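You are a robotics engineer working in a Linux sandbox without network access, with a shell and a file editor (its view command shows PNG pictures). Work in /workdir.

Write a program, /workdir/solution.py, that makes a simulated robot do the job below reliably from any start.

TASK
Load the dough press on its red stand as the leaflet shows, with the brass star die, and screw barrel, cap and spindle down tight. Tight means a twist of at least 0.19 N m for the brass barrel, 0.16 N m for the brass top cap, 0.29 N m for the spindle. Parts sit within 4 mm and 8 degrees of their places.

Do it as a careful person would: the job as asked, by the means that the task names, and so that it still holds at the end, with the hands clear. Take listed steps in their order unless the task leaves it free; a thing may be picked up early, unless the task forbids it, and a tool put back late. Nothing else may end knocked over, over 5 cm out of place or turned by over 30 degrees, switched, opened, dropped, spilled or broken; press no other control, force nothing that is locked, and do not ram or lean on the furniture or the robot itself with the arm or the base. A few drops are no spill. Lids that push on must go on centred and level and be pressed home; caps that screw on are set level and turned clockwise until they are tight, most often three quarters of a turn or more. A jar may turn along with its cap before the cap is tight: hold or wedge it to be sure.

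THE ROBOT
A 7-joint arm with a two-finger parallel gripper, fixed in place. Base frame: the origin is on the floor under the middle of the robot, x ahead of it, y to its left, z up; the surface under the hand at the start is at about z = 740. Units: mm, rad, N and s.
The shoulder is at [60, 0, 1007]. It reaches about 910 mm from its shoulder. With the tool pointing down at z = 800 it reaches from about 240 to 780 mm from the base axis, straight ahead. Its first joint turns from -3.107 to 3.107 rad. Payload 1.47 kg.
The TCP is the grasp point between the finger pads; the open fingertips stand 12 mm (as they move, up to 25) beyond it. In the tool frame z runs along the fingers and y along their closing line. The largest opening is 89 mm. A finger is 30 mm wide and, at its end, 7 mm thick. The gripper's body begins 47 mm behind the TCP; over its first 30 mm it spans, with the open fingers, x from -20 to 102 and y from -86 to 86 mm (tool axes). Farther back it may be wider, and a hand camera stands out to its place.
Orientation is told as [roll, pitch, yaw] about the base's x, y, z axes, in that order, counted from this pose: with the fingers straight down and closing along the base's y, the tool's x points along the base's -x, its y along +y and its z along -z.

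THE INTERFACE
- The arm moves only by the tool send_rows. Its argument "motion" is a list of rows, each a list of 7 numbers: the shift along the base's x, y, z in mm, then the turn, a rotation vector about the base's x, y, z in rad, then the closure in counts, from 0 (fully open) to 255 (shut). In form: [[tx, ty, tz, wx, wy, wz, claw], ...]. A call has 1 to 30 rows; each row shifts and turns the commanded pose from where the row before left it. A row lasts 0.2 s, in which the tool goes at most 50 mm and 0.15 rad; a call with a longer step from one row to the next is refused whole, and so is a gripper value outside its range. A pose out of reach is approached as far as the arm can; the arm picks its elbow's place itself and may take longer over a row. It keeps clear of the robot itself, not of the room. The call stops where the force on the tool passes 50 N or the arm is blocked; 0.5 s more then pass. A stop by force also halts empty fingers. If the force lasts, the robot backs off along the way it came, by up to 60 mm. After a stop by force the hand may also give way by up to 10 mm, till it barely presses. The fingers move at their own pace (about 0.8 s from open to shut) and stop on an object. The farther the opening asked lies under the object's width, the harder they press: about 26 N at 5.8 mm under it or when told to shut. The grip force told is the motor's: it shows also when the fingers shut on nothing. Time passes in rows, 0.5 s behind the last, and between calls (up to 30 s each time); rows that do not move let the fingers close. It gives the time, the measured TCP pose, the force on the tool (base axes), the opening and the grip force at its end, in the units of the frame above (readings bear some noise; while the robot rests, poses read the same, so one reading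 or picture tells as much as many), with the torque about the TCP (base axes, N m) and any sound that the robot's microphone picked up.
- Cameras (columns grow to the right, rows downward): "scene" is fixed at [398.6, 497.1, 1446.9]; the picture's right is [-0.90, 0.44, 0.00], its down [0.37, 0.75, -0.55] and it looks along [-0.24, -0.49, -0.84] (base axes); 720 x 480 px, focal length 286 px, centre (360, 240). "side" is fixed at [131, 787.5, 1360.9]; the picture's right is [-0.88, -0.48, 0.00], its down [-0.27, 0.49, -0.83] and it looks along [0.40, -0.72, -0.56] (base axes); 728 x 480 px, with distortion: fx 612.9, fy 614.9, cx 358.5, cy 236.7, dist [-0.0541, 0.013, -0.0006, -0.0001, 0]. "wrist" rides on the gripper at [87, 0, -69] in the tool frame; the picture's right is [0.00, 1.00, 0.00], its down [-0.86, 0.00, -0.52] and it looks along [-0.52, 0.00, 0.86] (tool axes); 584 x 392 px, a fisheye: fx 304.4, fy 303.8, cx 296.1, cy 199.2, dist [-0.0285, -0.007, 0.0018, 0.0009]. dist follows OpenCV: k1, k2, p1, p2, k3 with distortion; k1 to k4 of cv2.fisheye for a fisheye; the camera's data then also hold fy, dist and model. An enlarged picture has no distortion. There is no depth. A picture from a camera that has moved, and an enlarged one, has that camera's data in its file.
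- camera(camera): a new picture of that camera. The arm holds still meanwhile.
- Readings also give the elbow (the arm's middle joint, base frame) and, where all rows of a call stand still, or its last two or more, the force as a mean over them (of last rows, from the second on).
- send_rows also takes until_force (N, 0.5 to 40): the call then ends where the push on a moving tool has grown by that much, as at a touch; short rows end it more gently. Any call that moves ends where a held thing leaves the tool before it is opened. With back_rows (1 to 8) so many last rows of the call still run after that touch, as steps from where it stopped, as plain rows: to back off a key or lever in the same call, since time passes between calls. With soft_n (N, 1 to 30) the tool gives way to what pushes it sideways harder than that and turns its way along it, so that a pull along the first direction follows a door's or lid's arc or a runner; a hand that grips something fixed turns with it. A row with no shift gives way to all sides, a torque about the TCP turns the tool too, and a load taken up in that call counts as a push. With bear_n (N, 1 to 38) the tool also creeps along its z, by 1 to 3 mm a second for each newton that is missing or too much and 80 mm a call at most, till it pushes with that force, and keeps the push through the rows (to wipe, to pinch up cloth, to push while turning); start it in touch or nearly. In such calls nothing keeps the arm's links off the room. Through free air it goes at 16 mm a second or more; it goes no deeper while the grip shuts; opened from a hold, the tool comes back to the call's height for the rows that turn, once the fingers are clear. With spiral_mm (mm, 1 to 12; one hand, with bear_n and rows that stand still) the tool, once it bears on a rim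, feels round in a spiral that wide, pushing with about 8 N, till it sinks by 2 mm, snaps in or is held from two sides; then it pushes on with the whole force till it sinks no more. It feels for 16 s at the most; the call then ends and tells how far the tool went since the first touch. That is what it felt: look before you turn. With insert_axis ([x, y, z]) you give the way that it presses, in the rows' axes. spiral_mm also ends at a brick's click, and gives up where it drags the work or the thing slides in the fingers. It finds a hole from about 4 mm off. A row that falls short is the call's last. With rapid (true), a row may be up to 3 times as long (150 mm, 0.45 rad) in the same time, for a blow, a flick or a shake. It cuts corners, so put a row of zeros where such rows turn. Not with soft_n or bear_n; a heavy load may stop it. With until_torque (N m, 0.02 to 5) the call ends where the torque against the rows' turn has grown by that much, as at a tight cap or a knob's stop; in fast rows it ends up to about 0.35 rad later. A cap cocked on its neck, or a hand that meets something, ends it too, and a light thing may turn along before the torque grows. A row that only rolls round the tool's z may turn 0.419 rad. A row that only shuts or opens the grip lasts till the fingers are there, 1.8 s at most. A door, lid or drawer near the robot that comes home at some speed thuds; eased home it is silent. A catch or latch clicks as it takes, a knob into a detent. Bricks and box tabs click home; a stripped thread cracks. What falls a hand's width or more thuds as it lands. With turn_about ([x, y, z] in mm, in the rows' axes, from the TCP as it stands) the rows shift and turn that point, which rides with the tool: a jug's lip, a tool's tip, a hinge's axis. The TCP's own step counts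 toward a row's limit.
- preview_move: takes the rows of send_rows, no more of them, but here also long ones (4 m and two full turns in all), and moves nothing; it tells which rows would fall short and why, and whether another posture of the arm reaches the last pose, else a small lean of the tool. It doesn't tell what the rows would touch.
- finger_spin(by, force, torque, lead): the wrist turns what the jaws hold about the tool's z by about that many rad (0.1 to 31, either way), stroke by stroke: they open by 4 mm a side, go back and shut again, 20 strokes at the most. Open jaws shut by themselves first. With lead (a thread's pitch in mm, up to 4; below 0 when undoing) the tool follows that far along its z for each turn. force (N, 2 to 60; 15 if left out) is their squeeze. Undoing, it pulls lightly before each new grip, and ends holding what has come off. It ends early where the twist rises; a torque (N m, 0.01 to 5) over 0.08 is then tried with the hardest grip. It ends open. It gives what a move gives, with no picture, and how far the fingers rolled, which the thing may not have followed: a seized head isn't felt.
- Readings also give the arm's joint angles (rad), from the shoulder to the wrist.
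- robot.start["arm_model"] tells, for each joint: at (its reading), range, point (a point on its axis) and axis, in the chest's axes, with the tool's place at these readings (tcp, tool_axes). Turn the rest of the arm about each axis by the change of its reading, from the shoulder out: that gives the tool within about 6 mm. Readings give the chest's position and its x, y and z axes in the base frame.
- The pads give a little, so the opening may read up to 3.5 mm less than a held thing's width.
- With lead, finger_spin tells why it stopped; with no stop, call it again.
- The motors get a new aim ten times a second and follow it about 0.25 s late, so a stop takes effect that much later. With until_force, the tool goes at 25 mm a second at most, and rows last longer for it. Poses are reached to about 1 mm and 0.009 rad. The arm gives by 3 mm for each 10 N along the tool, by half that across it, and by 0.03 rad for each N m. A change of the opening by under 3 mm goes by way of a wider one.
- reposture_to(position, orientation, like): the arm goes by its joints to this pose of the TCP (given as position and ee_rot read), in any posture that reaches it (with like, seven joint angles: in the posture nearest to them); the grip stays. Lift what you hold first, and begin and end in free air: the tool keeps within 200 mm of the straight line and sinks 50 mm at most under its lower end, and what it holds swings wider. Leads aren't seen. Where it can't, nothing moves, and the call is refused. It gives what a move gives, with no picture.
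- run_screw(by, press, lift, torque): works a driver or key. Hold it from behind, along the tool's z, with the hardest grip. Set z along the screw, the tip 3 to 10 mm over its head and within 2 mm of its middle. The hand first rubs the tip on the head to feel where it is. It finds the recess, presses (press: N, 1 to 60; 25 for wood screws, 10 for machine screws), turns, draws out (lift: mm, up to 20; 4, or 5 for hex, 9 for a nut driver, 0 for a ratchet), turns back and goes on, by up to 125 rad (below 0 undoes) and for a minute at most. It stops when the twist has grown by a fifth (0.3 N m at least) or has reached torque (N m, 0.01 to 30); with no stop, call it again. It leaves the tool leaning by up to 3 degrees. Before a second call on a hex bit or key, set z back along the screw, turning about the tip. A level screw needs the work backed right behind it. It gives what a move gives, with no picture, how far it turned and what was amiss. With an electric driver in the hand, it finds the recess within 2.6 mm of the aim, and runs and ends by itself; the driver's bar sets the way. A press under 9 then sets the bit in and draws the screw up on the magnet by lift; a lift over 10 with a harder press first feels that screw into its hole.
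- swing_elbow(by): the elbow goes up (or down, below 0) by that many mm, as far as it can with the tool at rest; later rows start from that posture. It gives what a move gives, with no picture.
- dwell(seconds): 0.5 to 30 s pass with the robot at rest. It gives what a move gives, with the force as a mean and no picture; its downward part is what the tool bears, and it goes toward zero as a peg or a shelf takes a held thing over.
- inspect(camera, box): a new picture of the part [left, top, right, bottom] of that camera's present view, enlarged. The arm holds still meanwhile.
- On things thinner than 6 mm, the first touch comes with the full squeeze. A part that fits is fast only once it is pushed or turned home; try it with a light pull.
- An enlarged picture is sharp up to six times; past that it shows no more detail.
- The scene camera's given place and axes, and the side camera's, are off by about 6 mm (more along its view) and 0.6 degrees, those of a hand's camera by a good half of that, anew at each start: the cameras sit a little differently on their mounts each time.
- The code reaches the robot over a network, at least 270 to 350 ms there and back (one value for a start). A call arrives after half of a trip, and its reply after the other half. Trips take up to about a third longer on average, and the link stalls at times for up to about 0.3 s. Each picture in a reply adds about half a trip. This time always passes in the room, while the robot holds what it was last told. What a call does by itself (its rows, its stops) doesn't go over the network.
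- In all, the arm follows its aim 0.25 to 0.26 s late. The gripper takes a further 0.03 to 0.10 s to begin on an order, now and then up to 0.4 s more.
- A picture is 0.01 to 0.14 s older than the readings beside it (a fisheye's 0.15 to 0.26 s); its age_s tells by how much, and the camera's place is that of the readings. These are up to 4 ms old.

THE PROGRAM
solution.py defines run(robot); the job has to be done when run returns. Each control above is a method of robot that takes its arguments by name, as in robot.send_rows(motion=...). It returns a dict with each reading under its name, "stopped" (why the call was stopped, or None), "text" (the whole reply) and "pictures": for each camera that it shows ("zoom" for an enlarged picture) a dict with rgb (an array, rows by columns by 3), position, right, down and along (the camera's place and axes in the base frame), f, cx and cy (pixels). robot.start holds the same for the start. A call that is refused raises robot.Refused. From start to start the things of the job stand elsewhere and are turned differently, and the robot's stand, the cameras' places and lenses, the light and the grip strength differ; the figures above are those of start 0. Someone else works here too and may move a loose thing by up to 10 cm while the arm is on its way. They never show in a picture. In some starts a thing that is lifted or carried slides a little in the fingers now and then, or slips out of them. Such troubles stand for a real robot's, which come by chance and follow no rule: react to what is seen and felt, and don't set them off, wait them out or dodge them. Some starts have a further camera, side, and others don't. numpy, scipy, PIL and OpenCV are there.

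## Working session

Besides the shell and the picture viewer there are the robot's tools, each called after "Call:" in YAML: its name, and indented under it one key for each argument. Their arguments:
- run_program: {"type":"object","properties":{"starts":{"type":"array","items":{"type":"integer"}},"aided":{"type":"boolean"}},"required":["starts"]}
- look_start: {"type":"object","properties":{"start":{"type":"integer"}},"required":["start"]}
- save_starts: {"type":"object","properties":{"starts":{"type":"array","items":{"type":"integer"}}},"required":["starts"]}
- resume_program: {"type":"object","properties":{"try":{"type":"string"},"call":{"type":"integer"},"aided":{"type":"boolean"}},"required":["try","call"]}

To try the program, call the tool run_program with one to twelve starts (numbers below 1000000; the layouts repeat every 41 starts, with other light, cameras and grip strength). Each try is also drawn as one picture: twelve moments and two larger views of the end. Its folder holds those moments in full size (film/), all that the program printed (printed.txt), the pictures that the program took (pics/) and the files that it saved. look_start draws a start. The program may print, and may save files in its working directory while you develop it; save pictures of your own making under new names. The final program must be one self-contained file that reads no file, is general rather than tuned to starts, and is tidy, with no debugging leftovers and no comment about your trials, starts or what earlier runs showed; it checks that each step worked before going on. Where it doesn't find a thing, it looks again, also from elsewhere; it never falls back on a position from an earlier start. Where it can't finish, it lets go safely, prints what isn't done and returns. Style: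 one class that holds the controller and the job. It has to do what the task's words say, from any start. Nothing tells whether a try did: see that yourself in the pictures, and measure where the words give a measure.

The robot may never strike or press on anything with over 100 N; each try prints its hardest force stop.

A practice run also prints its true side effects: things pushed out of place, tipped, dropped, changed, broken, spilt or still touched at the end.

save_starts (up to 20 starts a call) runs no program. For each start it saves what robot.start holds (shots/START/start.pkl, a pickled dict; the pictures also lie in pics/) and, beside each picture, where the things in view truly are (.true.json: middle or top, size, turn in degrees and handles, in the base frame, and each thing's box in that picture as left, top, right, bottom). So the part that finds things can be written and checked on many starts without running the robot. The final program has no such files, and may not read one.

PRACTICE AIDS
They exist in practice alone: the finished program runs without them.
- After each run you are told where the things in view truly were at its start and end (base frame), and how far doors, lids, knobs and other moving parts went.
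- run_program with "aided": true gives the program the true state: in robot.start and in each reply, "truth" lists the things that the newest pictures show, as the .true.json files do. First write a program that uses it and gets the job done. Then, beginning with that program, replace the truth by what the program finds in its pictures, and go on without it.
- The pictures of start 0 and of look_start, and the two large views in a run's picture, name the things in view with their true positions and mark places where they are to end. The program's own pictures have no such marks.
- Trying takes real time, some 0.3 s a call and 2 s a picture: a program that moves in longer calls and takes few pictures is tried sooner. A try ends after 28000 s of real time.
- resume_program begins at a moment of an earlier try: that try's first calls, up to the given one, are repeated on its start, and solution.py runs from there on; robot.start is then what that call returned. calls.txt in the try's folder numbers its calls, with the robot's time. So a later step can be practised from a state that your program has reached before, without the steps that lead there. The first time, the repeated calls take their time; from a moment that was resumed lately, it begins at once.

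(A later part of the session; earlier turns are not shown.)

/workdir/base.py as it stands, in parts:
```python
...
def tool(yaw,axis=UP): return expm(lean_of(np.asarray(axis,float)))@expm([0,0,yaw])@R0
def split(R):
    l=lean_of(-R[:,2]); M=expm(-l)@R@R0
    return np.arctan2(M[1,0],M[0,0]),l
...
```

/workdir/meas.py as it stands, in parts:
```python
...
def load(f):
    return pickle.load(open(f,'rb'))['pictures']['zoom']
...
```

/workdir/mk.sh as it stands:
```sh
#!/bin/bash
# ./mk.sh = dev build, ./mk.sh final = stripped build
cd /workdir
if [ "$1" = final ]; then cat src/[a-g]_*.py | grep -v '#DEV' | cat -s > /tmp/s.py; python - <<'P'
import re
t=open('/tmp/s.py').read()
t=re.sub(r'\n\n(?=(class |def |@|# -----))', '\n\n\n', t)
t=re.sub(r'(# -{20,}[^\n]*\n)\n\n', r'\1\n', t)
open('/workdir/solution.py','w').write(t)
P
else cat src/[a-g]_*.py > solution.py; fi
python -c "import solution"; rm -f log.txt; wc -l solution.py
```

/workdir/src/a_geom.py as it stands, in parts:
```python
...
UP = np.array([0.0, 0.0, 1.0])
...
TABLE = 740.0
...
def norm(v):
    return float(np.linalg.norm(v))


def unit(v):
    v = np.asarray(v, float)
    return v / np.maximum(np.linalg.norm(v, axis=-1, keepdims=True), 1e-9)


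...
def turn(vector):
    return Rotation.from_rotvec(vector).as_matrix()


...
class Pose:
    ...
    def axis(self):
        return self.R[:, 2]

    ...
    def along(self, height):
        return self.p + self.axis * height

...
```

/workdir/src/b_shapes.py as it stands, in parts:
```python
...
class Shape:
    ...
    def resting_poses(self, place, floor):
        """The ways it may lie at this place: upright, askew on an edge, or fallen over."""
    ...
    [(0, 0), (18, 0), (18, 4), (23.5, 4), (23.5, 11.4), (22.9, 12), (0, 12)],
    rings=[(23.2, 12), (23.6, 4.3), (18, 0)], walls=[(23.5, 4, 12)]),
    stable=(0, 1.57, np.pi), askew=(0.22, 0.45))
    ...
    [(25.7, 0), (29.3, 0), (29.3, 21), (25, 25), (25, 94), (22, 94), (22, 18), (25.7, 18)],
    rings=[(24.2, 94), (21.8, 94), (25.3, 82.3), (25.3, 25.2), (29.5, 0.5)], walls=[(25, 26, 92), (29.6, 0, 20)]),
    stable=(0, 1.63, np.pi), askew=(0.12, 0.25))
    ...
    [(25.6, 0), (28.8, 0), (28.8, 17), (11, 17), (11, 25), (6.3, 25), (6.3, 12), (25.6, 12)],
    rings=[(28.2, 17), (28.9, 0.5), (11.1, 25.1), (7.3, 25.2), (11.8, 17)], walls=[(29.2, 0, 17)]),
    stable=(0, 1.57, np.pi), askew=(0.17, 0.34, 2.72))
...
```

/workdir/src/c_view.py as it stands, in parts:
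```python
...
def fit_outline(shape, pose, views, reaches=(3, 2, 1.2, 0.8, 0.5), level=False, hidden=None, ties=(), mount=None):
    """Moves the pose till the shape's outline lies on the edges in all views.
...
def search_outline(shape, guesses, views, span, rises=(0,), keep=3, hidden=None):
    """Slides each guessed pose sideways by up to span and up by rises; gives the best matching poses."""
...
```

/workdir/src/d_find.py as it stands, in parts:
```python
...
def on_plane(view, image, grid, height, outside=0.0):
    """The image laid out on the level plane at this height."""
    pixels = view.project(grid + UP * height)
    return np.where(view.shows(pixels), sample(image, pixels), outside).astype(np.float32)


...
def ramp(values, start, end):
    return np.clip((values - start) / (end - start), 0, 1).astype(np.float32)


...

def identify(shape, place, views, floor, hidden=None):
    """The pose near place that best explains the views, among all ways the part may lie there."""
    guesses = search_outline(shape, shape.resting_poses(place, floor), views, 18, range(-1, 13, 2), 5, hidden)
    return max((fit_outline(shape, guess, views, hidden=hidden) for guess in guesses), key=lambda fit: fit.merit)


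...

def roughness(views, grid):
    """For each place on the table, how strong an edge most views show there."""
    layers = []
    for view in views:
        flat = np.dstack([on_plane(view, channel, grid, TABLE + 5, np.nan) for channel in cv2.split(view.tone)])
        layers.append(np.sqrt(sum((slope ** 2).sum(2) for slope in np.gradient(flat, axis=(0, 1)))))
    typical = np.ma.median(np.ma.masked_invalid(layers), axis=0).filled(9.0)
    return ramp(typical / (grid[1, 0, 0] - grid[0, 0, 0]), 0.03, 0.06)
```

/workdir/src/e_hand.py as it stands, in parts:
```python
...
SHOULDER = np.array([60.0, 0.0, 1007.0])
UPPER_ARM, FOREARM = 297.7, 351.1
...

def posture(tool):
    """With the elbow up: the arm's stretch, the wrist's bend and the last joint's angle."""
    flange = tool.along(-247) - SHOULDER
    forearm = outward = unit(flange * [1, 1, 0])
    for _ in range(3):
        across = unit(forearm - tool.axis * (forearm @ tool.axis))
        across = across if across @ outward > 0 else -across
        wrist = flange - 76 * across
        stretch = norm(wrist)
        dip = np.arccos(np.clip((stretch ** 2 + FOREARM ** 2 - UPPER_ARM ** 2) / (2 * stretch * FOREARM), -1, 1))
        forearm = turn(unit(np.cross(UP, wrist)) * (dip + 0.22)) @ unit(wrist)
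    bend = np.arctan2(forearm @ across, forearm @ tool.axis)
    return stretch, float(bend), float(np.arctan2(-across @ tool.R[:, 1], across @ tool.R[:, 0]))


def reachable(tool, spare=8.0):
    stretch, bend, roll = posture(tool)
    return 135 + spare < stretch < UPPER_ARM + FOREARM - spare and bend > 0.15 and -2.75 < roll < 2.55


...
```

View /workdir/start0/pics/000_side.png

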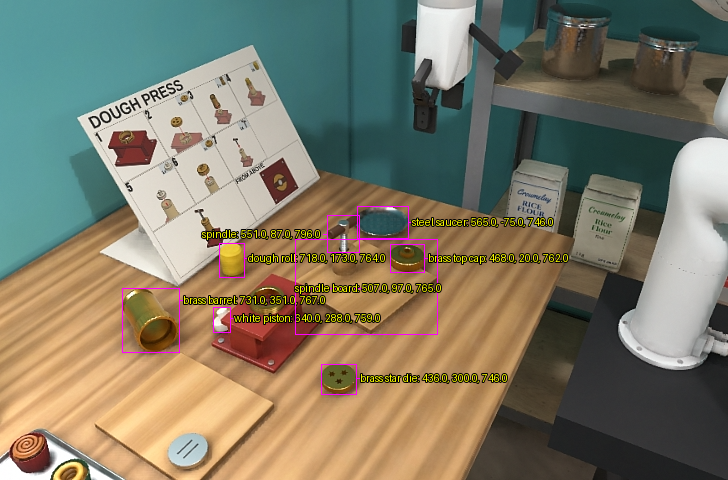

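```bash
cd /workdir && ./mk.sh && ls runs/027_start7 runs/027_start24 | head -60; ./lg.sh 027 | cut -c1-170 | head -260
```

```text
1544 solution.py
runs/027_start24:
calls.txt
film.png
held_000.pkl
held_001.pkl
log.txt
printed.txt
solution.py

runs/027_start7:
calls.txt
film.png
held_000.pkl
held_001.pkl
held_002.pkl
held_003.pkl
held_004.pkl
held_005.pkl
held_006.pkl
held_007.pkl
log.txt
printed.txt
solution.py
=== /workdir/runs/027_start10
neck [520.44 220.25 802.17] 0.9967567324638367 [-1.44 -3.85  4.34  0.    0.01 -0.01]
spin 18.78
pregrasp [-23.7 39.5 22.5 t0/0] 0.31 [-44.3 38.5 -0.3 t0/0] 0.90
MISHAP the white piston isn't where it was 409.5
examine white piston [-44.3 38.5 -0.3 t0/0] [-24.3 22.2 2.1 t93/0] sup 0.21 col 0.25
grasp hold 1.85 lean 0.35 open 55 via 0 crowd 1.0 risk 0.46 [403.73   0.5    1.5 ]
spin 19.234
thread 4.5 rise 0.0 [-2.46, -0.24, -7.24] [ -1.4    0.17 104.12]
  wind 1.36 12 12 12 03 16 16 15 17 22 20 19 20 25 21 24 25 24 60 S0.56
LOADED spindle 941.4 cpu 70 wall 657
=== /workdir/runs/027_start13
neck [520.35 320.37 801.55] 0.9674791097640991 [ 0.71 -0.32  3.83 -0.   -0.   -0.  ]
examine brass barrel [-0.5 0.6 -0.7 t11/11] [3.7 1.0 -2.0 t8/11] sup 0.57 col 0.92
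grasp hold 1.57 lean 0.39 open 64 via None crowd 0.0 risk 0.00 [635.68   0.79  -0.09]
pregrasp [3.4 1.2 -0.7 t8/11] 1.00 [3.5 1.0 -1.5 t8/11] 0.81
held tied 0.63 2.0 slid 0.62 0.2 -0.8 level 0.53 -> [-0.01  0.36  0.7 ] 2.0 [2.5 1.7 -2.3 t2/6]
set on short 8.9 [-0.17  0.08 20.06] True [1.1, -0.7, -2.7] 48.8
spiral short -1.0 [ 0.31  0.71 10.11] stopped in row 2: it sank and bears again, or is held from two sides; the commanded pose is now the measured one
spin 19.216
pregrasp [-74.0 19.3 -3.8 t0/0] 0.01 [-72.3 21.6 -1.1 t0/0] 0.97
MISHAP the dough roll isn't where it was 353.4
examine dough roll [-72.3 21.7 -1.1 t0/0] [-84.3 12.3 3.3 t93/0] sup 0.02 col 0.00
set on short 8.8 [-0.37  0.58 92.74] True [-0.4, 0.4, 0.0] 16.0
spiral short -9.2 [-0.53 -0.49 74.74] stopped in row 2: it sank and bears again, or is held from two sides; the commanded pose is now the measured one
held tied 0.94 0.6 level 0.94 -> [-0.05  0.38  3.17] 0.0 [0.7 0.1 -0.0 t0/0]
spin 18.692
thread 4.5 rise 0.0 [1.14, -2.22, -4.86] [ -0.85  -0.69 104.  ]
  wind 0.93 11 13 19 20 16 19 18 23 21 30 28 30 36 36 38 40 41 S0.37 42 S0.38 44 S0.39 48 S0.42
LOADED spindle 905.6 cpu 64 wall 666
=== /workdir/runs/027_start19
neck [ 381.55 -495.19  802.04] 0.9684582948684692 [-2.07 -0.85  1.56 -0.01 -0.   -0.01]
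spin 19.059
pregrasp [-58.2 19.4 -3.2 t0/0] 0.07 [-59.3 17.4 0.1 t0/0] 0.85
MISHAP the white piston isn't where it was 410.0
examine white piston [-59.3 17.4 0.1 t0/0] [-77.8 20.8 6.6 t89/0] sup 0.24 col 0.00
on press white piston [ 0.91  0.71 -1.31] tilt 2.5 sup 0.97 col 0.98 [0.5 0.5 -1.8 t2/0]
grasp hold 1.32 lean 0.08 open 64.6 via None crowd 0.3 risk 0.00 [616.85   1.13   2.46]
spin 18.692
grasp hold 1.05 lean 0.35 open 78 via None crowd 0.0 risk 0.00 [620.31   0.85  -0.61]
thread 4.5 rise 0.0 [7.67, -7.27, -4.38] [  0.76  -0.3  104.17]
  wind 0.83 13 14 17 17 19 19 21 21 22 30 31 31 30 34 33 39 39 42 S0.35 43 S0.41
LOADED spindle 886.2 cpu 65 wall 634
=== /workdir/runs/027_start20
neck [519.77 219.91 802.45] 0.9901968240737915 [-1.73  0.07 -1.3  -0.    0.   -0.01]
spin 19.234
set on short 9.6 [ 0.5  -0.87 93.32] True [-1.6, 0.7, -0.1] 16.1
spiral short -9.7 [ 0.02 -0.4  74.03] stopped in row 2: it sank and bears again, or is held from two sides; the commanded pose is now the measured one
spin 18.954
thread 4.5 rise 0.0 [1.94, 3.58, -4.31] [  0.42   0.39 103.37]
  wind 0.74 11 13 16 14 15 20 20 21 22 26 31 32 29 33 38 39 34 37 47 S0.38 48 S0.42
LOADED spindle 825.9 cpu 54 wall 604
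=== /workdir/runs/027_start24
neck [565.21 310.66 802.34] 0.9988638162612915 [0.16 0.41 1.29 0.01 0.   0.  ]
spin 19.338
grasp hold 1.05 lean 0.35 open 52 via None crowd 0.0 risk 0.00 [629.5    0.78  -0.2 ]
STOP stopped in row 13: the held thing left the tool; the commanded pose is now the measured one 352.6 [606.6, 310.8, 973.8] [-0.2, -0.3, 2.7]
MISHAP the dough roll slipped out 352.6
examine dough roll [-38.0 -25.2 67.3 t0/90] [-48.9 -45.8 46.6 t97/90] sup 0.35 col 0.00
MISHAP the fingers can't get at the dough roll 390.5
MISHAP the fingers can't get at the dough roll 414.5
MISHAP the fingers can't get at the dough roll 439.5
MISHAP the fingers can't get at the dough roll 462.2
MISHAP the fingers can't get at the dough roll 484.6
MISHAP the fingers can't get at the dough roll 507.3
MISHAP the fingers can't get at the dough roll 528.8
MISHAP the fingers can't get at the dough roll 550.0
MISHAP the fingers can't get at the dough roll 572.2
MISHAP the fingers can't get at the dough roll 594.0
MISHAP the fingers can't get at the dough roll 615.4
=== /workdir/runs/027_start26
neck [494.88 452.22 801.69] 0.6223194003105164 [-3.34 -0.41 13.74  0.   -0.    0.  ]
on press brass star die [1.37 0.13 1.1 ] tilt 3.2 sup 0.84 col 0.98 [0.2 -0.7 0.8 t3/0]
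examine brass barrel [1.1 0.2 -0.1 t1/0] [0.2 0.3 2.1 t0/0] sup 0.46 col 0.95
examine brass barrel [1.2 0.1 -0.6 t0/0] [-0.2 0.2 1.9 t0/0] sup 0.47 col 0.96
examine brass barrel [1.1 0.6 -0.5 t1/0] [0.1 -0.8 2.0 t0/0] sup 0.50 col 0.96
pregrasp [-0.2 -0.1 1.9 t0/0] 0.64 [0.1 -0.3 1.9 t0/0] 0.52
held tied 0.49 0.4 slid 0.60 2.5 0.6 level 0.43 -> [-0.15 -0.12  0.41] 0.4 [-0.6 -0.6 1.7 t0/0]
on press brass barrel [ 0.54  0.04 13.65] tilt 0.5 sup 0.60 col 0.85 [0.4 -0.7 3.8 t1/0]
on press brass barrel [ 0.7  -0.31 14.03] tilt 0.5 sup 0.62 col 0.87 [0.6 -1.1 4.2 t0/0]
examine brass barrel [-0.5 -0.6 1.5 t0/0] [0.5 -1.3 2.4 t0/0] sup 0.52 col 0.92
pregrasp [-1.0 -1.7 -0.9 t0/0] 0.60 [0.4 -1.3 2.3 t0/0] 0.50
MISHAP the brass barrel didn't come up 373.7
on press brass barrel [ 0.46 -0.11 13.53] tilt 0.6 sup 0.61 col 0.84 [0.3 -0.9 3.7 t1/0]
on press brass barrel [ 0.7  -0.19 13.74] tilt 0.4 sup 0.64 col 0.87 [0.6 -1.0 3.9 t0/0]
examine brass barrel [-0.6 -1.3 2.2 t0/0] [0.5 -1.3 2.2 t0/0] sup 0.52 col 0.91
pregrasp [-0.5 -1.2 0.2 t0/0] 0.61 [0.4 -1.0 2.3 t0/0] 0.48
MISHAP the brass barrel didn't come up 428.3
on press brass barrel [ 0.31  0.01 13.79] tilt 0.5 sup 0.63 col 0.85 [0.2 -0.8 4.0 t0/0]
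on press brass barrel [ 0.65 -0.23 13.64] tilt 0.3 sup 0.65 col 0.87 [0.5 -1.0 3.8 t0/0]
examine brass barrel [-0.2 -0.7 3.4 t0/0] [0.5 -1.1 2.1 t0/0] sup 0.52 col 0.91
pregrasp [-0.9 -1.9 -1.7 t0/0] 0.60 [0.4 -1.1 1.9 t0/0] 0.51
MISHAP the brass barrel didn't come up 483.5
on press brass barrel [ 0.45  0.14 13.61] tilt 0.4 sup 0.62 col 0.85 [0.3 -0.6 3.8 t0/0]
on press brass barrel [ 0.64 -0.29 13.7 ] tilt 0.3 sup 0.63 col 0.87 [0.5 -1.1 3.9 t0/0]
examine brass barrel [-1.0 -1.7 4.3 t1/0] [0.4 -1.1 2.4 t0/0] sup 0.52 col 0.91
pregrasp [-0.7 -1.3 0.1 t0/0] 0.61 [0.3 -1.0 2.4 t0/0] 0.48
MISHAP the brass barrel didn't come up 538.2
on press brass barrel [ 0.48  0.   13.65] tilt 0.5 sup 0.60 col 0.85 [0.4 -0.8 3.8 t0/0]
on press brass barrel [ 0.73 -0.24 13.8 ] tilt 0.3 sup 0.63 col 0.86 [0.6 -1.0 4.0 t0/0]
examine brass barrel [-0.6 -1.1 3.8 t0/0] [0.4 -1.1 2.0 t0/0] sup 0.52 col 0.91
pregrasp [-1.1 -1.6 -1.2 t0/0] 0.60 [0.3 -1.0 2.0 t0/0] 0.49
MISHAP the brass barrel didn't come up 592.8
on press brass barrel [ 0.45  0.14 13.61] tilt 0.6 sup 0.60 col 0.84 [0.3 -0.6 3.8 t1/0]
on press brass barrel [ 0.54 -0.3  13.41] tilt 0.3 sup 0.65 col 0.87 [0.4 -1.1 3.6 t0/0]
examine brass barrel [-0.7 -1.4 3.1 t0/0] [0.3 -1.3 2.2 t0/0] sup 0.54 col 0.91
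pregrasp [-0.6 -1.3 0.1 t0/0] 0.62 [0.2 -1.1 2.1 t0/0] 0.50
MISHAP the brass barrel didn't come up 647.5
on press brass barrel [ 0.45  0.13 13.83] tilt 0.5 sup 0.59 col 0.84 [0.3 -0.7 4.0 t1/0]
on press brass barrel [ 0.71 -0.22 13.36] tilt 0.3 sup 0.64 col 0.87 [0.6 -1.0 3.6 t0/0]
examine brass barrel [-0.6 -1.3 3.4 t0/0] [0.4 -1.2 2.1 t0/0] sup 0.53 col 0.91
pregrasp [-0.8 -1.6 -0.5 t0/0] 0.60 [0.3 -1.1 2.0 t0/0] 0.52
MISHAP the brass barrel didn't come up 702.2
on press brass barrel [ 0.61  0.13 13.61] tilt 0.5 sup 0.61 col 0.85 [0.5 -0.7 3.8 t0/0]
on press brass barrel [ 0.62 -0.22 13.75] tilt 0.3 sup 0.63 col 0.86 [0.5 -1.0 3.9 t0/0]
examine brass barrel [-0.7 -1.3 2.6 t0/0] [0.4 -1.4 2.2 t0/0] sup 0.54 col 0.92
pregrasp [-0.9 -1.6 -0.7 t0/0] 0.60 [0.3 -1.3 2.1 t0/0] 0.52
MISHAP the brass barrel didn't come up 756.4
on press brass barrel [ 0.57  0.15 13.62] tilt 0.4 sup 0.62 col 0.85 [0.4 -0.6 3.8 t0/0]
on press brass barrel [ 0.67 -0.33 13.78] tilt 0.4 sup 0.64 col 0.87 [0.5 -1.1 4.0 t0/0]
examine brass barrel [-0.9 -1.4 3.2 t0/0] [0.6 -1.4 2.2 t0/0] sup 0.51 col 0.91
pregrasp [-0.5 -1.5 -0.0 t0/0] 0.62 [0.4 -1.3 2.1 t0/0] 0.50
MISHAP the brass barrel didn't come up 811.2
on press brass barrel [ 0.63  0.12 13.57] tilt 0.5 sup 0.62 col 0.84 [0.5 -0.7 3.8 t0/0]
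on press brass barrel [ 0.84 -0.14 13.55] tilt 0.2 sup 0.65 col 0.87 [0.7 -0.9 3.7 t0/0]
examine brass barrel [-0.8 -1.6 3.7 t0/0] [0.5 -1.3 2.4 t0/0] sup 0.52 col 0.91
pregrasp [-0.7 -1.4 -0.1 t0/0] 0.64 [0.4 -1.2 2.4 t0/0] 0.48
MISHAP the brass barrel didn't come up 866.2
on press brass barrel [ 0.35 -0.2  13.57] tilt 0.3 sup 0.61 col 0.85 [0.2 -1.0 3.8 t0/0]
on press brass barrel [ 0.64 -0.18 13.68] tilt 0.3 sup 0.65 col 0.87 [0.5 -1.0 3.9 t0/0]
examine brass barrel [-0.8 -1.3 3.3 t0/0] [0.6 -1.4 2.4 t0/0] sup 0.51 col 0.92
pregrasp [-0.5 -1.2 0.3 t0/0] 0.62 [0.5 -1.2 2.3 t0/0] 0.50
MISHAP the brass barrel didn't come up 921.3
=== /workdir/runs/027_start7
neck [519.61 320.12 802.44] 0.9828951954841614 [-1.15  0.58 -3.27 -0.    0.   -0.  ]
grasp hold 0.00 lean 0.40 open 61 via None crowd 0.3 risk 0.23 [621.49   1.49  -2.46]
grasp hold 1.25 lean 0.18 open 64 via None crowd 0.0 risk 0.00 [638.62   1.11   0.09]
spin 18.762
MISHAP the brass top cap didn't come up 462.2
examine brass top cap [0.4 1.1 19.4 t0/0] [-0.2 -1.4 4.0 t0/0] sup 0.61 col 0.98
pregrasp [0.0 0.4 1.7 t0/0] 0.82 [-0.1 -1.0 3.2 t0/0] 0.62
STOP stopped in row 22: the held thing left the tool; the commanded pose is now the measured one 498.2 [519.3, 318.7, 940.0] [-0.2, -0.5, 0.0]
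MISHAP the brass top cap slipped out 498.2
on press brass top cap [ 2.39  3.72 -4.94] tilt 7.2 sup 0.28 col 0.27 [67.0 108.8 140.5 t7/176]
on press brass top cap [ 3.4   3.99 -1.57] tilt 6.1 sup 0.23 col 0.32 [68.0 109.1 143.9 t6/176]
examine brass top cap [63.7 103.2 154.1 t0/176] [73.1 102.2 148.1 t14/176] sup 0.25 col 0.26
grasp hold 6.48 lean 1.04 open 71.6 via 1.57 crowd 0.0 risk 0.00 [416.64   1.19  -2.73]
STOP stopped in row 11: the arm was blocked (forearm on something outside); the commanded pose is now the measured one 564.3 [465.2, 184.0, 828.0] [-0.5, -0.5, -0.5]
MISHAP the arm didn't get there (stopped in row 11: the arm was blocked (forearm on something outside); the commanded pose is now the measured one) 564.3
examine brass top cap [-0.4 0.2 0.1 t175/176] [-1.0 0.3 8.3 t4/176] sup 0.70 col 0.97
pregrasp [-1.3 -0.1 8.8 t4/176] 0.66 [-1.1 0.1 8.7 t4/176] 0.67
held tied 0.58 1.1 slid 0.59 1.1 -0.3 level 0.60 -> [-0.46  0.24 -0.09] 0.1 [-1.3 -0.1 8.6 t0/178]
set on short 9.3 [ -1.42   0.08 101.84] True [0.0, -0.6, 0.4] 56.9
spiral short 9.7 [  1.86  -3.3  102.24] None
held tied 0.57 1.1 slid 0.57 1.0 0.9 level 0.54 -> [ 0.69  0.08 -0.27] 0.1 [-0.5 -0.1 9.0 t0/179]
set on short 10.2 [  1.12   0.   102.71] True [0.7, 0.6, -0.2] 56.9
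spiral short 9.9 [  1.87  -3.39 102.41] None
held tied 0.59 1.0 slid 0.59 0.9 0.3 level 0.59 -> [ 0.54  0.31 -0.17] 0.0 [-0.2 -0.8 9.5 t0/179]
set on short 10.2 [  0.66  -0.01 102.67] True [-0.6, -0.2, 0.3] 56.8
spiral short 10.2 [  0.71  -3.97 102.67] None
held tied 0.57 0.7 slid 0.59 0.8 -1.0 level 0.59 -> [-0.57 -0.35  0.23] 0.0 [-0.4 -0.7 8.9 t0/179]
grasp hold 6.48 lean 1.02 open 71.6 via 1.57 crowd 0.0 risk 0.00 [361.02   1.1   -2.72]
STOP stopped in row 9: the arm was blocked (forearm on something outside); the commanded pose is now the measured one 720.3 [392.6, 230.9, 828.2] [0.5, -1.0, -0.7]
MISHAP the arm didn't get there (stopped in row 9: the arm was blocked (forearm on something outside); the commanded pose is now the measured one) 720.3
grasp hold 6.48 lean 1.02 open 71.6 via 1.57 crowd 0.0 risk 0.00 [360.18   1.1   -2.72]
STOP stopped in row 24: the arm was blocked (forearm on something outside); the commanded pose is now the measured one 744.2 [394.3, 224.3, 831.3] [-0.6, 0.1, 0.0]
MISHAP the arm didn't get there (stopped in row 24: the arm was blocked (forearm on something outside); the commanded pose is now the measured one) 744.2
grasp hold 6.48 lean 1.02 open 71.6 via 1.57 crowd 0.0 risk 0.00 [331.5    1.03  -2.72]
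STOP stopped in row 22: the arm was blocked (forearm on something outside); the commanded pose is now the measured one 769.8 [390.1, 221.8, 832.5] [0.3, -0.3, -0.1]
MISHAP the arm didn't get there (stopped in row 22: the arm was blocked (forearm on something outside); the commanded pose is now the measured one) 769.8
grasp hold 6.48 lean 1.02 open 71.6 via 1.57 crowd 0.0 risk 0.00 [359.78   1.1   -2.73]
STOP stopped in row 23: the arm was blocked (forearm on something outside); the commanded pose is now the measured one 794.5 [394.8, 222.4, 832.8] [0.1, 0.3, 0.9]
MISHAP the arm didn't get there (stopped in row 23: the arm was blocked (forearm on something outside); the commanded pose is now the measured one) 794.5
grasp hold 6.48 lean 1.02 open 71.6 via 1.57 crowd 0.0 risk 0.00 [361.8   1.1  -2.7]
STOP stopped in row 22: the arm was blocked (forearm on something outside); the commanded pose is now the measured one 819.8 [392.9, 225.5, 832.5] [0.7, 0.1, 0.7]
MISHAP the arm didn't get there (stopped in row 22: the arm was blocked (forearm on something outside); the commanded pose is now the measured one) 819.8
grasp hold 6.48 lean 1.03 open 71.6 via 1.57 crowd 0.0 risk 0.00 [360.3    1.1   -2.73]
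STOP stopped in row 23: the arm was blocked (forearm on something outside); the commanded pose is now the measured one 845.5 [394.9, 224.4, 833.8] [-0.2, 0.2, 0.4]
MISHAP the arm didn't get there (stopped in row 23: the arm was blocked (forearm on something outside); the commanded pose is now the measured one) 845.5
grasp hold 6.48 lean 1.02 open 71.6 via 1.57 crowd 0.0 risk 0.00 [331.44   1.03  -2.72]
STOP stopped in row 22: the arm was blocked (forearm on something outside); the commanded pose is now the measured one 870.1 [387.5, 223.8, 829.7] [0.4, 0.8, -0.4]
MISHAP the arm didn't get there (stopped in row 22: the arm was blocked (forearm on something outside); the commanded pose is now the measured one) 870.1
grasp hold 6.48 lean 1.02 open 71.6 via 1.57 crowd 0.0 risk 0.00 [360.17   1.1   -2.73]
STOP stopped in row 23: the arm was blocked (forearm on something outside); the commanded pose is now the measured one 896.0 [394.1, 223.0, 833.1] [0.1, -1.3, -0.7]
MISHAP the arm didn't get there (stopped in row 23: the arm was blocked (forearm on something outside); the commanded pose is now the measured one) 896.0
=== /workdir/runs/027_start9
neck [519.63 319.34 802.81] 0.9738541841506958 [-4.64  1.85 -4.97  0.   -0.   -0.01]
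grasp hold 1.25 lean 0.35 open 64 via None crowd 0.0 risk 0.00 [632.19   0.82  -0.03]
held tied 0.64 0.1 slid 0.76 0.7 -1.8 level 0.65 -> [-0.86  0.43  1.04] 0.0 [-0.7 -0.4 -0.4 t0/1]
set on short -1.8 [-0.02  0.39  9.45] True [-1.0, 0.4, -3.0] 49.3
spin 19.216
pregrasp [-13.4 -59.3 5.8 t0/0] 0.00 [-15.9 -62.4 0.6 t0/0] 0.90
MISHAP the dough roll isn't where it was 340.4
examine dough roll [-15.9 -62.4 0.6 t0/0] [-13.4 -46.7 -6.2 t88/0] sup 0.12 col 0.00
spin 18.762
thread 4.5 rise 0.0 [7.01, 5.56, -3.2] [  0.87   0.75 103.72]
  wind 0.91 12 15 14 14 18 21 21 23 27 26 29 32 33 40 41 S0.35 45 S0.37 41 S0.38 41 S0.38 45 S0.42
LOADED spindle 882.3 cpu 64 wall 658
```

```bash
cd /workdir && grep -n -E "^ *[0-9]+" runs/027_start7/calls.txt | awk '$0 ~ /4[56][0-9]\./' | head -40; cat runs/027_start7/printed.txt | head -30; grep -n "top cap" runs/027_start7/log.txt | head; sed -n '/LOADED white/,/MISHAP/p' runs/027_start7/log.txt
```

```text
162:162 450.2 s send_rows
163:163 451.6 s send_rows
164:164 454.7 s send_rows
165:165 456.6 s send_rows
166:166 459.2 s send_rows
167:167 460.6 s send_rows
168:168 462.2 s send_rows
169:169 464.0 s send_rows
170:170 465.8 s send_rows
171:171 466.1 s inspect
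Trying again: the brass top cap didn't come up.
Trying again: the brass top cap slipped out.
Trying again: the arm didn't get there (stopped in row 11: the arm was blocked (forearm on something outside); the commanded pose is now the measured one).
Trying again: the arm didn't get there (stopped in row 9: the arm was blocked (forearm on something outside); the commanded pose is now the measured one).
Trying again: the arm didn't get there (stopped in row 24: the arm was blocked (forearm on something outside); the commanded pose is now the measured one).
Trying again: the arm didn't get there (stopped in row 22: the arm was blocked (forearm on something outside); the commanded pose is now the measured one).
Trying again: the arm didn't get there (stopped in row 23: the arm was blocked (forearm on something outside); the commanded pose is now the measured one).
Trying again: the arm didn't get there (stopped in row 22: the arm was blocked (forearm on something outside); the commanded pose is now the measured one).
Trying again: the arm didn't get there (stopped in row 23: the arm was blocked (forearm on something outside); the commanded pose is now the measured one).
Trying again: the arm didn't get there (stopped in row 22: the arm was blocked (forearm on something outside); the commanded pose is now the measured one).
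Trying again: the arm didn't get there (stopped in row 23: the arm was blocked (forearm on something outside); the commanded pose is now the measured one).
Stopped, as the brass top cap couldn't be loaded. Not done: brass top cap, spindle.
36:examine brass top cap [0.8 -0.0 0.9 t2/0] [0.3 -0.1 0.4 t0/0] sup 0.97 col 0.99
40:MISHAP the brass top cap didn't come up 462.2
41:examine brass top cap [0.4 1.1 19.4 t0/0] [-0.2 -1.4 4.0 t0/0] sup 0.61 col 0.98
46:MISHAP the brass top cap slipped out 498.2
47:on press brass top cap [ 2.39  3.72 -4.94] tilt 7.2 sup 0.28 col 0.27 [67.0 108.8 140.5 t7/176]
48:on press brass top cap [ 3.4   3.99 -1.57] tilt 6.1 sup 0.23 col 0.32 [68.0 109.1 143.9 t6/176]
49:examine brass top cap [63.7 103.2 154.1 t0/176] [73.1 102.2 148.1 t14/176] sup 0.25 col 0.26
50:examine brass top cap [0.1 -0.5 -0.3 t174/176] [-0.4 0.2 0.1 t175/176] sup 0.94 col 0.97
54:examine brass top cap [-0.4 0.2 0.1 t175/176] [-1.0 0.3 8.3 t4/176] sup 0.70 col 0.97
68:examine brass top cap [0.2 0.2 9.6 t0/180] [0.2 0.3 0.3 t178/180] sup 0.90 col 0.98
LOADED white piston 430.5 cpu 50 wall 347
examine brass top cap [0.8 -0.0 0.9 t2/0] [0.3 -0.1 0.4 t0/0] sup 0.97 col 0.99
grasp hold 0.00 lean 0.00 open 71.6 via None crowd 0.0 risk 0.05 [261.91   0.39  -1.4 ]
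pregrasp [0.4 -0.3 1.1 t0/0] 0.99 [0.3 -0.3 0.8 t0/0] 0.97
gripped 57.3 [ 0.76 -0.   -1.64] [0.4, -0.1, 0.4] [ 1.46 -0.97 -1.65  2.6  -1.29  1.03 -0.52]
MISHAP the brass top cap didn't come up 462.2
```

View /workdir/runs/027_start24/film.png

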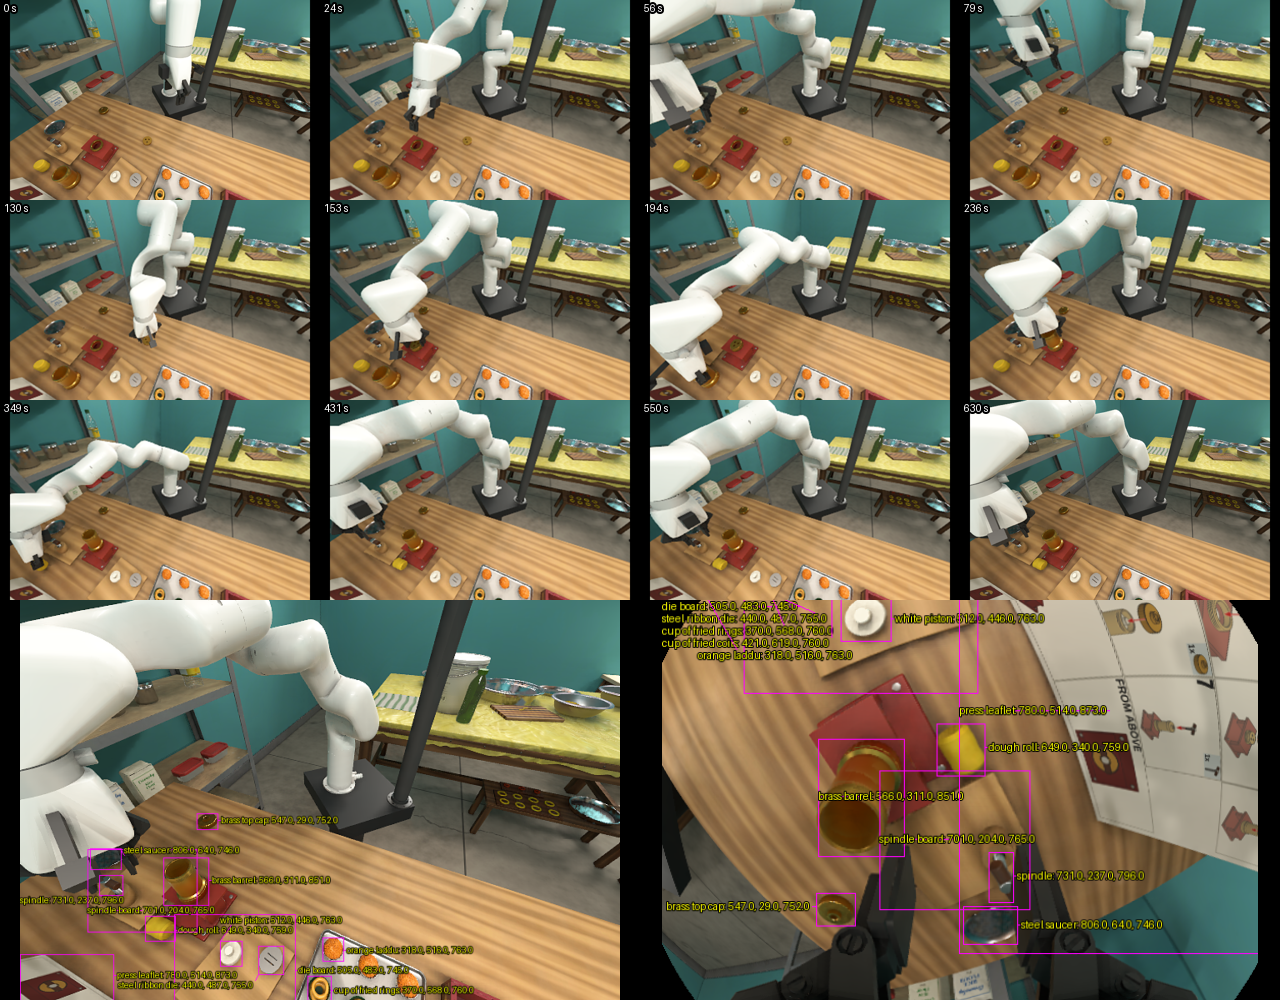

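```bash
cd /workdir && for f in runs/0{17,18,19,20,21,22,23,24,25,26,27}_start*/log.txt; do if grep -q -E "slipped|left the tool" $f; then echo "== $f"; grep -n -B3 -A4 -E "slipped" $f | cut -c1-190; fi; done | head -90; cat runs/028_start7/log.txt | head -40; python - <<'P'
import pickle
s=pickle.load(open('/workdir/shots/7/start.pkl','rb')) if __import__('os').path.exists('/workdir/shots/7/start.pkl') else None
if s: print(s['arm_model']); print(s.keys())
P
```

```text
== runs/024_start2/log.txt
21-grasp hold 0.00 lean 0.00 open 52 via None crowd 0.0 risk 0.00 [326.5    0.56  -0.03]
22-pregrasp [-0.3 -0.0 0.2 t0/0] 0.97 [0.2 -0.3 0.8 t0/0] 0.97
23-gripped 37.1 [-0.21 -0.75 -0.09] [-0.4, -0.5, 0.3] [-0.51  0.08 -0.21  2.5   0.03  0.56 -0.06]
24:MISHAP the dough roll slipped out 347.8
25-examine dough roll [43.4 -15.2 5.0 t0/90] [43.1 -17.2 2.5 t90/90] sup 0.33 col 0.02
26-examine dough roll [-0.7 -0.9 1.0 t91/90] [-0.4 -0.7 0.4 t91/90] sup 0.86 col 1.00
27-grasp hold 1.57 lean 1.06 open 52 via None crowd 0.0 risk 0.00 [395.97   1.17  -2.68]
28-pregrasp [-0.5 -0.6 -1.0 t91/90] 0.92 [-0.6 -0.7 -0.1 t91/90] 0.81
== runs/027_start24/log.txt
22-pregrasp [-1.0 -0.5 -1.4 t0/0] 0.98 [-0.5 -0.2 0.2 t0/0] 0.94
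23-gripped 36.9 [ 0.74 -0.22  0.64] [0.0, -0.5, 0.7] [ 0.37  1.13 -0.02  0.88  0.09  0.78 -0.2 ]
24-STOP stopped in row 13: the held thing left the tool; the commanded pose is now the measured one 352.6 [606.6, 310.8, 973.8] [-0.2, -0.3, 2.7]
25:MISHAP the dough roll slipped out 352.6
26-examine dough roll [-38.0 -25.2 67.3 t0/90] [-48.9 -45.8 46.6 t97/90] sup 0.35 col 0.00
27-examine dough roll [-0.2 -0.2 -0.9 t90/90] [-0.2 0.0 -0.0 t90/90] sup 0.92 col 1.00
28-MISHAP the fingers can't get at the dough roll 390.5
29-examine dough roll [-0.2 0.0 -0.0 t90/90] [-0.3 -0.1 -0.1 t90/90] sup 0.90 col 1.00
== runs/027_start7/log.txt
43-pregrasp [0.0 0.4 1.7 t0/0] 0.82 [-0.1 -1.0 3.2 t0/0] 0.62
44-gripped 57.3 [ 0.13  0.54 -0.1 ] [0.5, 0.2, -0.1] [ 1.46 -0.85 -1.65  2.61 -1.21  0.93 -0.45]
45-STOP stopped in row 22: the held thing left the tool; the commanded pose is now the measured one 498.2 [519.3, 318.7, 940.0] [-0.2, -0.5, 0.0]
46:MISHAP the brass top cap slipped out 498.2
47-on press brass top cap [ 2.39  3.72 -4.94] tilt 7.2 sup 0.28 col 0.27 [67.0 108.8 140.5 t7/176]
48-on press brass top cap [ 3.4   3.99 -1.57] tilt 6.1 sup 0.23 col 0.32 [68.0 109.1 143.9 t6/176]
49-examine brass top cap [63.7 103.2 154.1 t0/176] [73.1 102.2 148.1 t14/176] sup 0.25 col 0.26
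50-examine brass top cap [0.1 -0.5 -0.3 t174/176] [-0.4 0.2 0.1 t175/176] sup 0.94 col 0.97
grasp hold 6.48 lean 1.05 open 71.6 via 1.57 crowd 0.0 risk 0.00 [334.69   1.06  -2.73]
{'at': [1.18089, -0.28623, -0.00908, 1.96227, -0.00262, 1.46555, -1.96943], 'range': [[-3.05433, 3.05433], [-2.02458, 2.05949], [-3.05433, 3.05433], [-0.05236, 3.15905], [-3.05433, 3.05433], [-1.65806, 3.10669], [-3.05433, 3.05433]], 'point': [[60.0, 0.0, 0.0], [60.0, 0.0, 0.0], [28.6, -76.5, 281.1], [48.1, -30.1, 295.9], [183.6, 291.2, 337.0], [183.6, 291.2, 337.0], [213.1, 361.3, 240.0]], 'axis': [[0.0, 0.0, 1.0], [-0.925, 0.38, 0.0], [-0.1073, -0.2612, 0.9593], [-0.9216, 0.3881, 0.0026], [0.3857, 0.9166, -0.105], [-0.9217, 0.3878, -0.0001], [0.0001, 0.0, -1.0]], 'slides': [False, False, False, False, False, False, False], 'tcp': [213.1, 361.3, 90.2], 'tool_axes': [[-1.0, -0.0003, -0.0001], [-0.0003, 1.0, 0.0], [0.0001, 0.0, -1.0]]}
dict_keys(['stopped', 'text', 't', 'position', 'ee_rot', 'wrist_force', 'wrist_torque', 'opening', 'grip_force', 'joint angles', 'elbow', 'chest position', 'chest axes', 'pictures', 'arm_model'])grep: runs/017_start*/log.txt: No such file or directory
grep: runs/018_start*/log.txt: No such file or directory
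grep: runs/019_start*/log.txt: No such file or directory
grep: runs/020_start*/log.txt: No such file or directory
grep: runs/021_start*/log.txt: No such file or directory
grep: runs/022_start*/log.txt: No such file or directory
```

```bash
cd /workdir && cp -r src src_bak_0 && python - <<'P'
import re
def sub(f,a,b,n=1):
    t=open(f).read(); assert t.count(a)>=1,(f,a); assert n!=1 or t.count(a)==1,(f,a,t.count(a)); open(f,'w').write(t.replace(a,b))
B='src/b_shapes.py'
sub(B,"rings=[(23.2, 12), (23.6, 4.3), (18, 0)]","rings=[(23.2, 12), (23.6, 4.3), (18, 0)]")
sub(B,"rings=[(24.2, 94), (21.8, 94), (25.3, 82.3), (25.3, 25.2), (29.5, 0.5)], walls=[(25, 26, 92), (29.6, 0, 20)]),",
      "rings=[(24.2, 94), (21.8, 94), (25.3, 82.3), (25.3, 25.2), (29.5, 0.5), (25.7, 0)],\n    walls=[(25, 26, 92), (29.6, 0, 20)]),")
sub(B,"rings=[(28.2, 17), (28.9, 0.5), (11.1, 25.1), (7.3, 25.2), (11.8, 17)], walls=[(29.2, 0, 17)]),",
      "rings=[(28.2, 17), (28.9, 0.5), (11.1, 25.1), (7.3, 25.2), (11.8, 17), (25.7, 0)], walls=[(29.2, 0, 17)]),")

D='src/d_find.py'
sub(D,'''def identify(shape, place, views, floor, hidden=None):
    """The pose near place that best explains the views, among all ways the part may lie there."""
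    guesses = search_outline(shape, shape.resting_poses(place, floor), views, 18, range(-1, 13, 2), 5, hidden)
    return max((fit_outline(shape, guess, views, hidden=hidden) for guess in guesses), key=lambda fit: fit.merit)
''','''def identify(shape, place, views, floor, hidden=None, known=()):
    """The pose near place that best explains the views, among the known ones and all ways the part may lie."""
    ranked = search_outline(shape, shape.resting_poses(place, floor), views, 18, range(-1, 13, 2), None, hidden)
    guesses = [*known, *ranked[:5]]
    for tilt in shape.stable:
        if all(abs(guess.tilt - tilt) > 0.01 for guess in ranked[:5]):
            guesses.append(next(guess for guess in ranked if abs(guess.tilt - tilt) <= 0.01))
    return max((fit_outline(shape, guess, views, hidden=hidden) for guess in guesses), key=lambda fit: fit.merit)
''')
t=open(D).read()
i=t.index('def roughness')
t=t[:i]+'''def table_maps(views, grid, wood):
    """For each place on the table: how strong an edge most views show there, and whether they show bare wood."""
    edges, tints = [], []
    for view in views:
        flat = np.dstack([on_plane(view, channel, grid, TABLE + 5, np.nan) for channel in cv2.split(view.tone)])
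        edges.append(np.sqrt(sum((slope ** 2).sum(2) for slope in np.gradient(flat, axis=(0, 1)))))
        tints.append(on_plane(view, np.linalg.norm(view.hue - wood, axis=2), grid, TABLE, np.nan))
    edge, tint = (np.ma.median(np.ma.masked_invalid(layers), axis=0).filled(9.0) for layers in (edges, tints))
    rough = ramp(edge / (grid[1, 0, 0] - grid[0, 0, 0]), 0.03, 0.06)
    return rough, (cv2.blur(rough, (5, 5)) < 0.5) & (cv2.blur(tint, (5, 5)) < 0.17)


'''
open(D,'w').write(t)

E='src/e_hand.py'
t=open(E).read()
i,j=t.index('def posture'),t.index('def reachable')
t=t[:i]+'''def wrist_of(tool):
    """With the elbow up: the wrist's place from the shoulder, the forearm's direction and that on to the tool's axis."""
    flange = tool.along(-247) - SHOULDER
    forearm = outward = unit(flange * [1, 1, 0])
    for _ in range(3):
        across = unit(forearm - tool.axis * (forearm @ tool.axis))
        across = across if across @ outward > 0 else -across
        wrist = flange - 76 * across
        stretch = norm(wrist)
        dip = np.arccos(np.clip((stretch ** 2 + FOREARM ** 2 - UPPER_ARM ** 2) / (2 * stretch * FOREARM), -1, 1))
        forearm = turn(unit(np.cross(UP, wrist)) * (dip + 0.22)) @ unit(wrist)
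    return wrist, forearm, across


def posture(tool):
    """With the elbow up: the arm's stretch, the wrist's bend and the last joint's angle."""
    wrist, forearm, across = wrist_of(tool)
    bend = np.arctan2(forearm @ across, forearm @ tool.axis)
    return norm(wrist), float(bend), float(np.arctan2(-across @ tool.R[:, 1], across @ tool.R[:, 0]))


def arm_underside(tool):
    """Points under the middle of the wrist and of the forearm."""
    wrist, forearm, _ = wrist_of(tool)
    return SHOULDER + wrist - np.outer(np.arange(0, 201, 40), forearm) - 65 * UP


'''+t[j:]
open(E,'w').write(t)
P
grep -n "keep" src/c_view.py
```

```text
94:        keep = self.shows(self.project(pose.at(points)))
96:            keep &= ~hidden(pose.at(points), self.pose.p)
97:        points, tangents = points[keep], tangents[keep]
135:    With level, the shape's axis stays as it is. Ties (height on the axis, place, direction, play) keep a
179:def search_outline(shape, guesses, views, span, rises=(0,), keep=3, hidden=None):
201:    return [guesses[k].shifted(shifts.reshape(-1, 3)[scores[k].argmax()]) for k in np.argsort(-scores.max(1))[:keep]]
```

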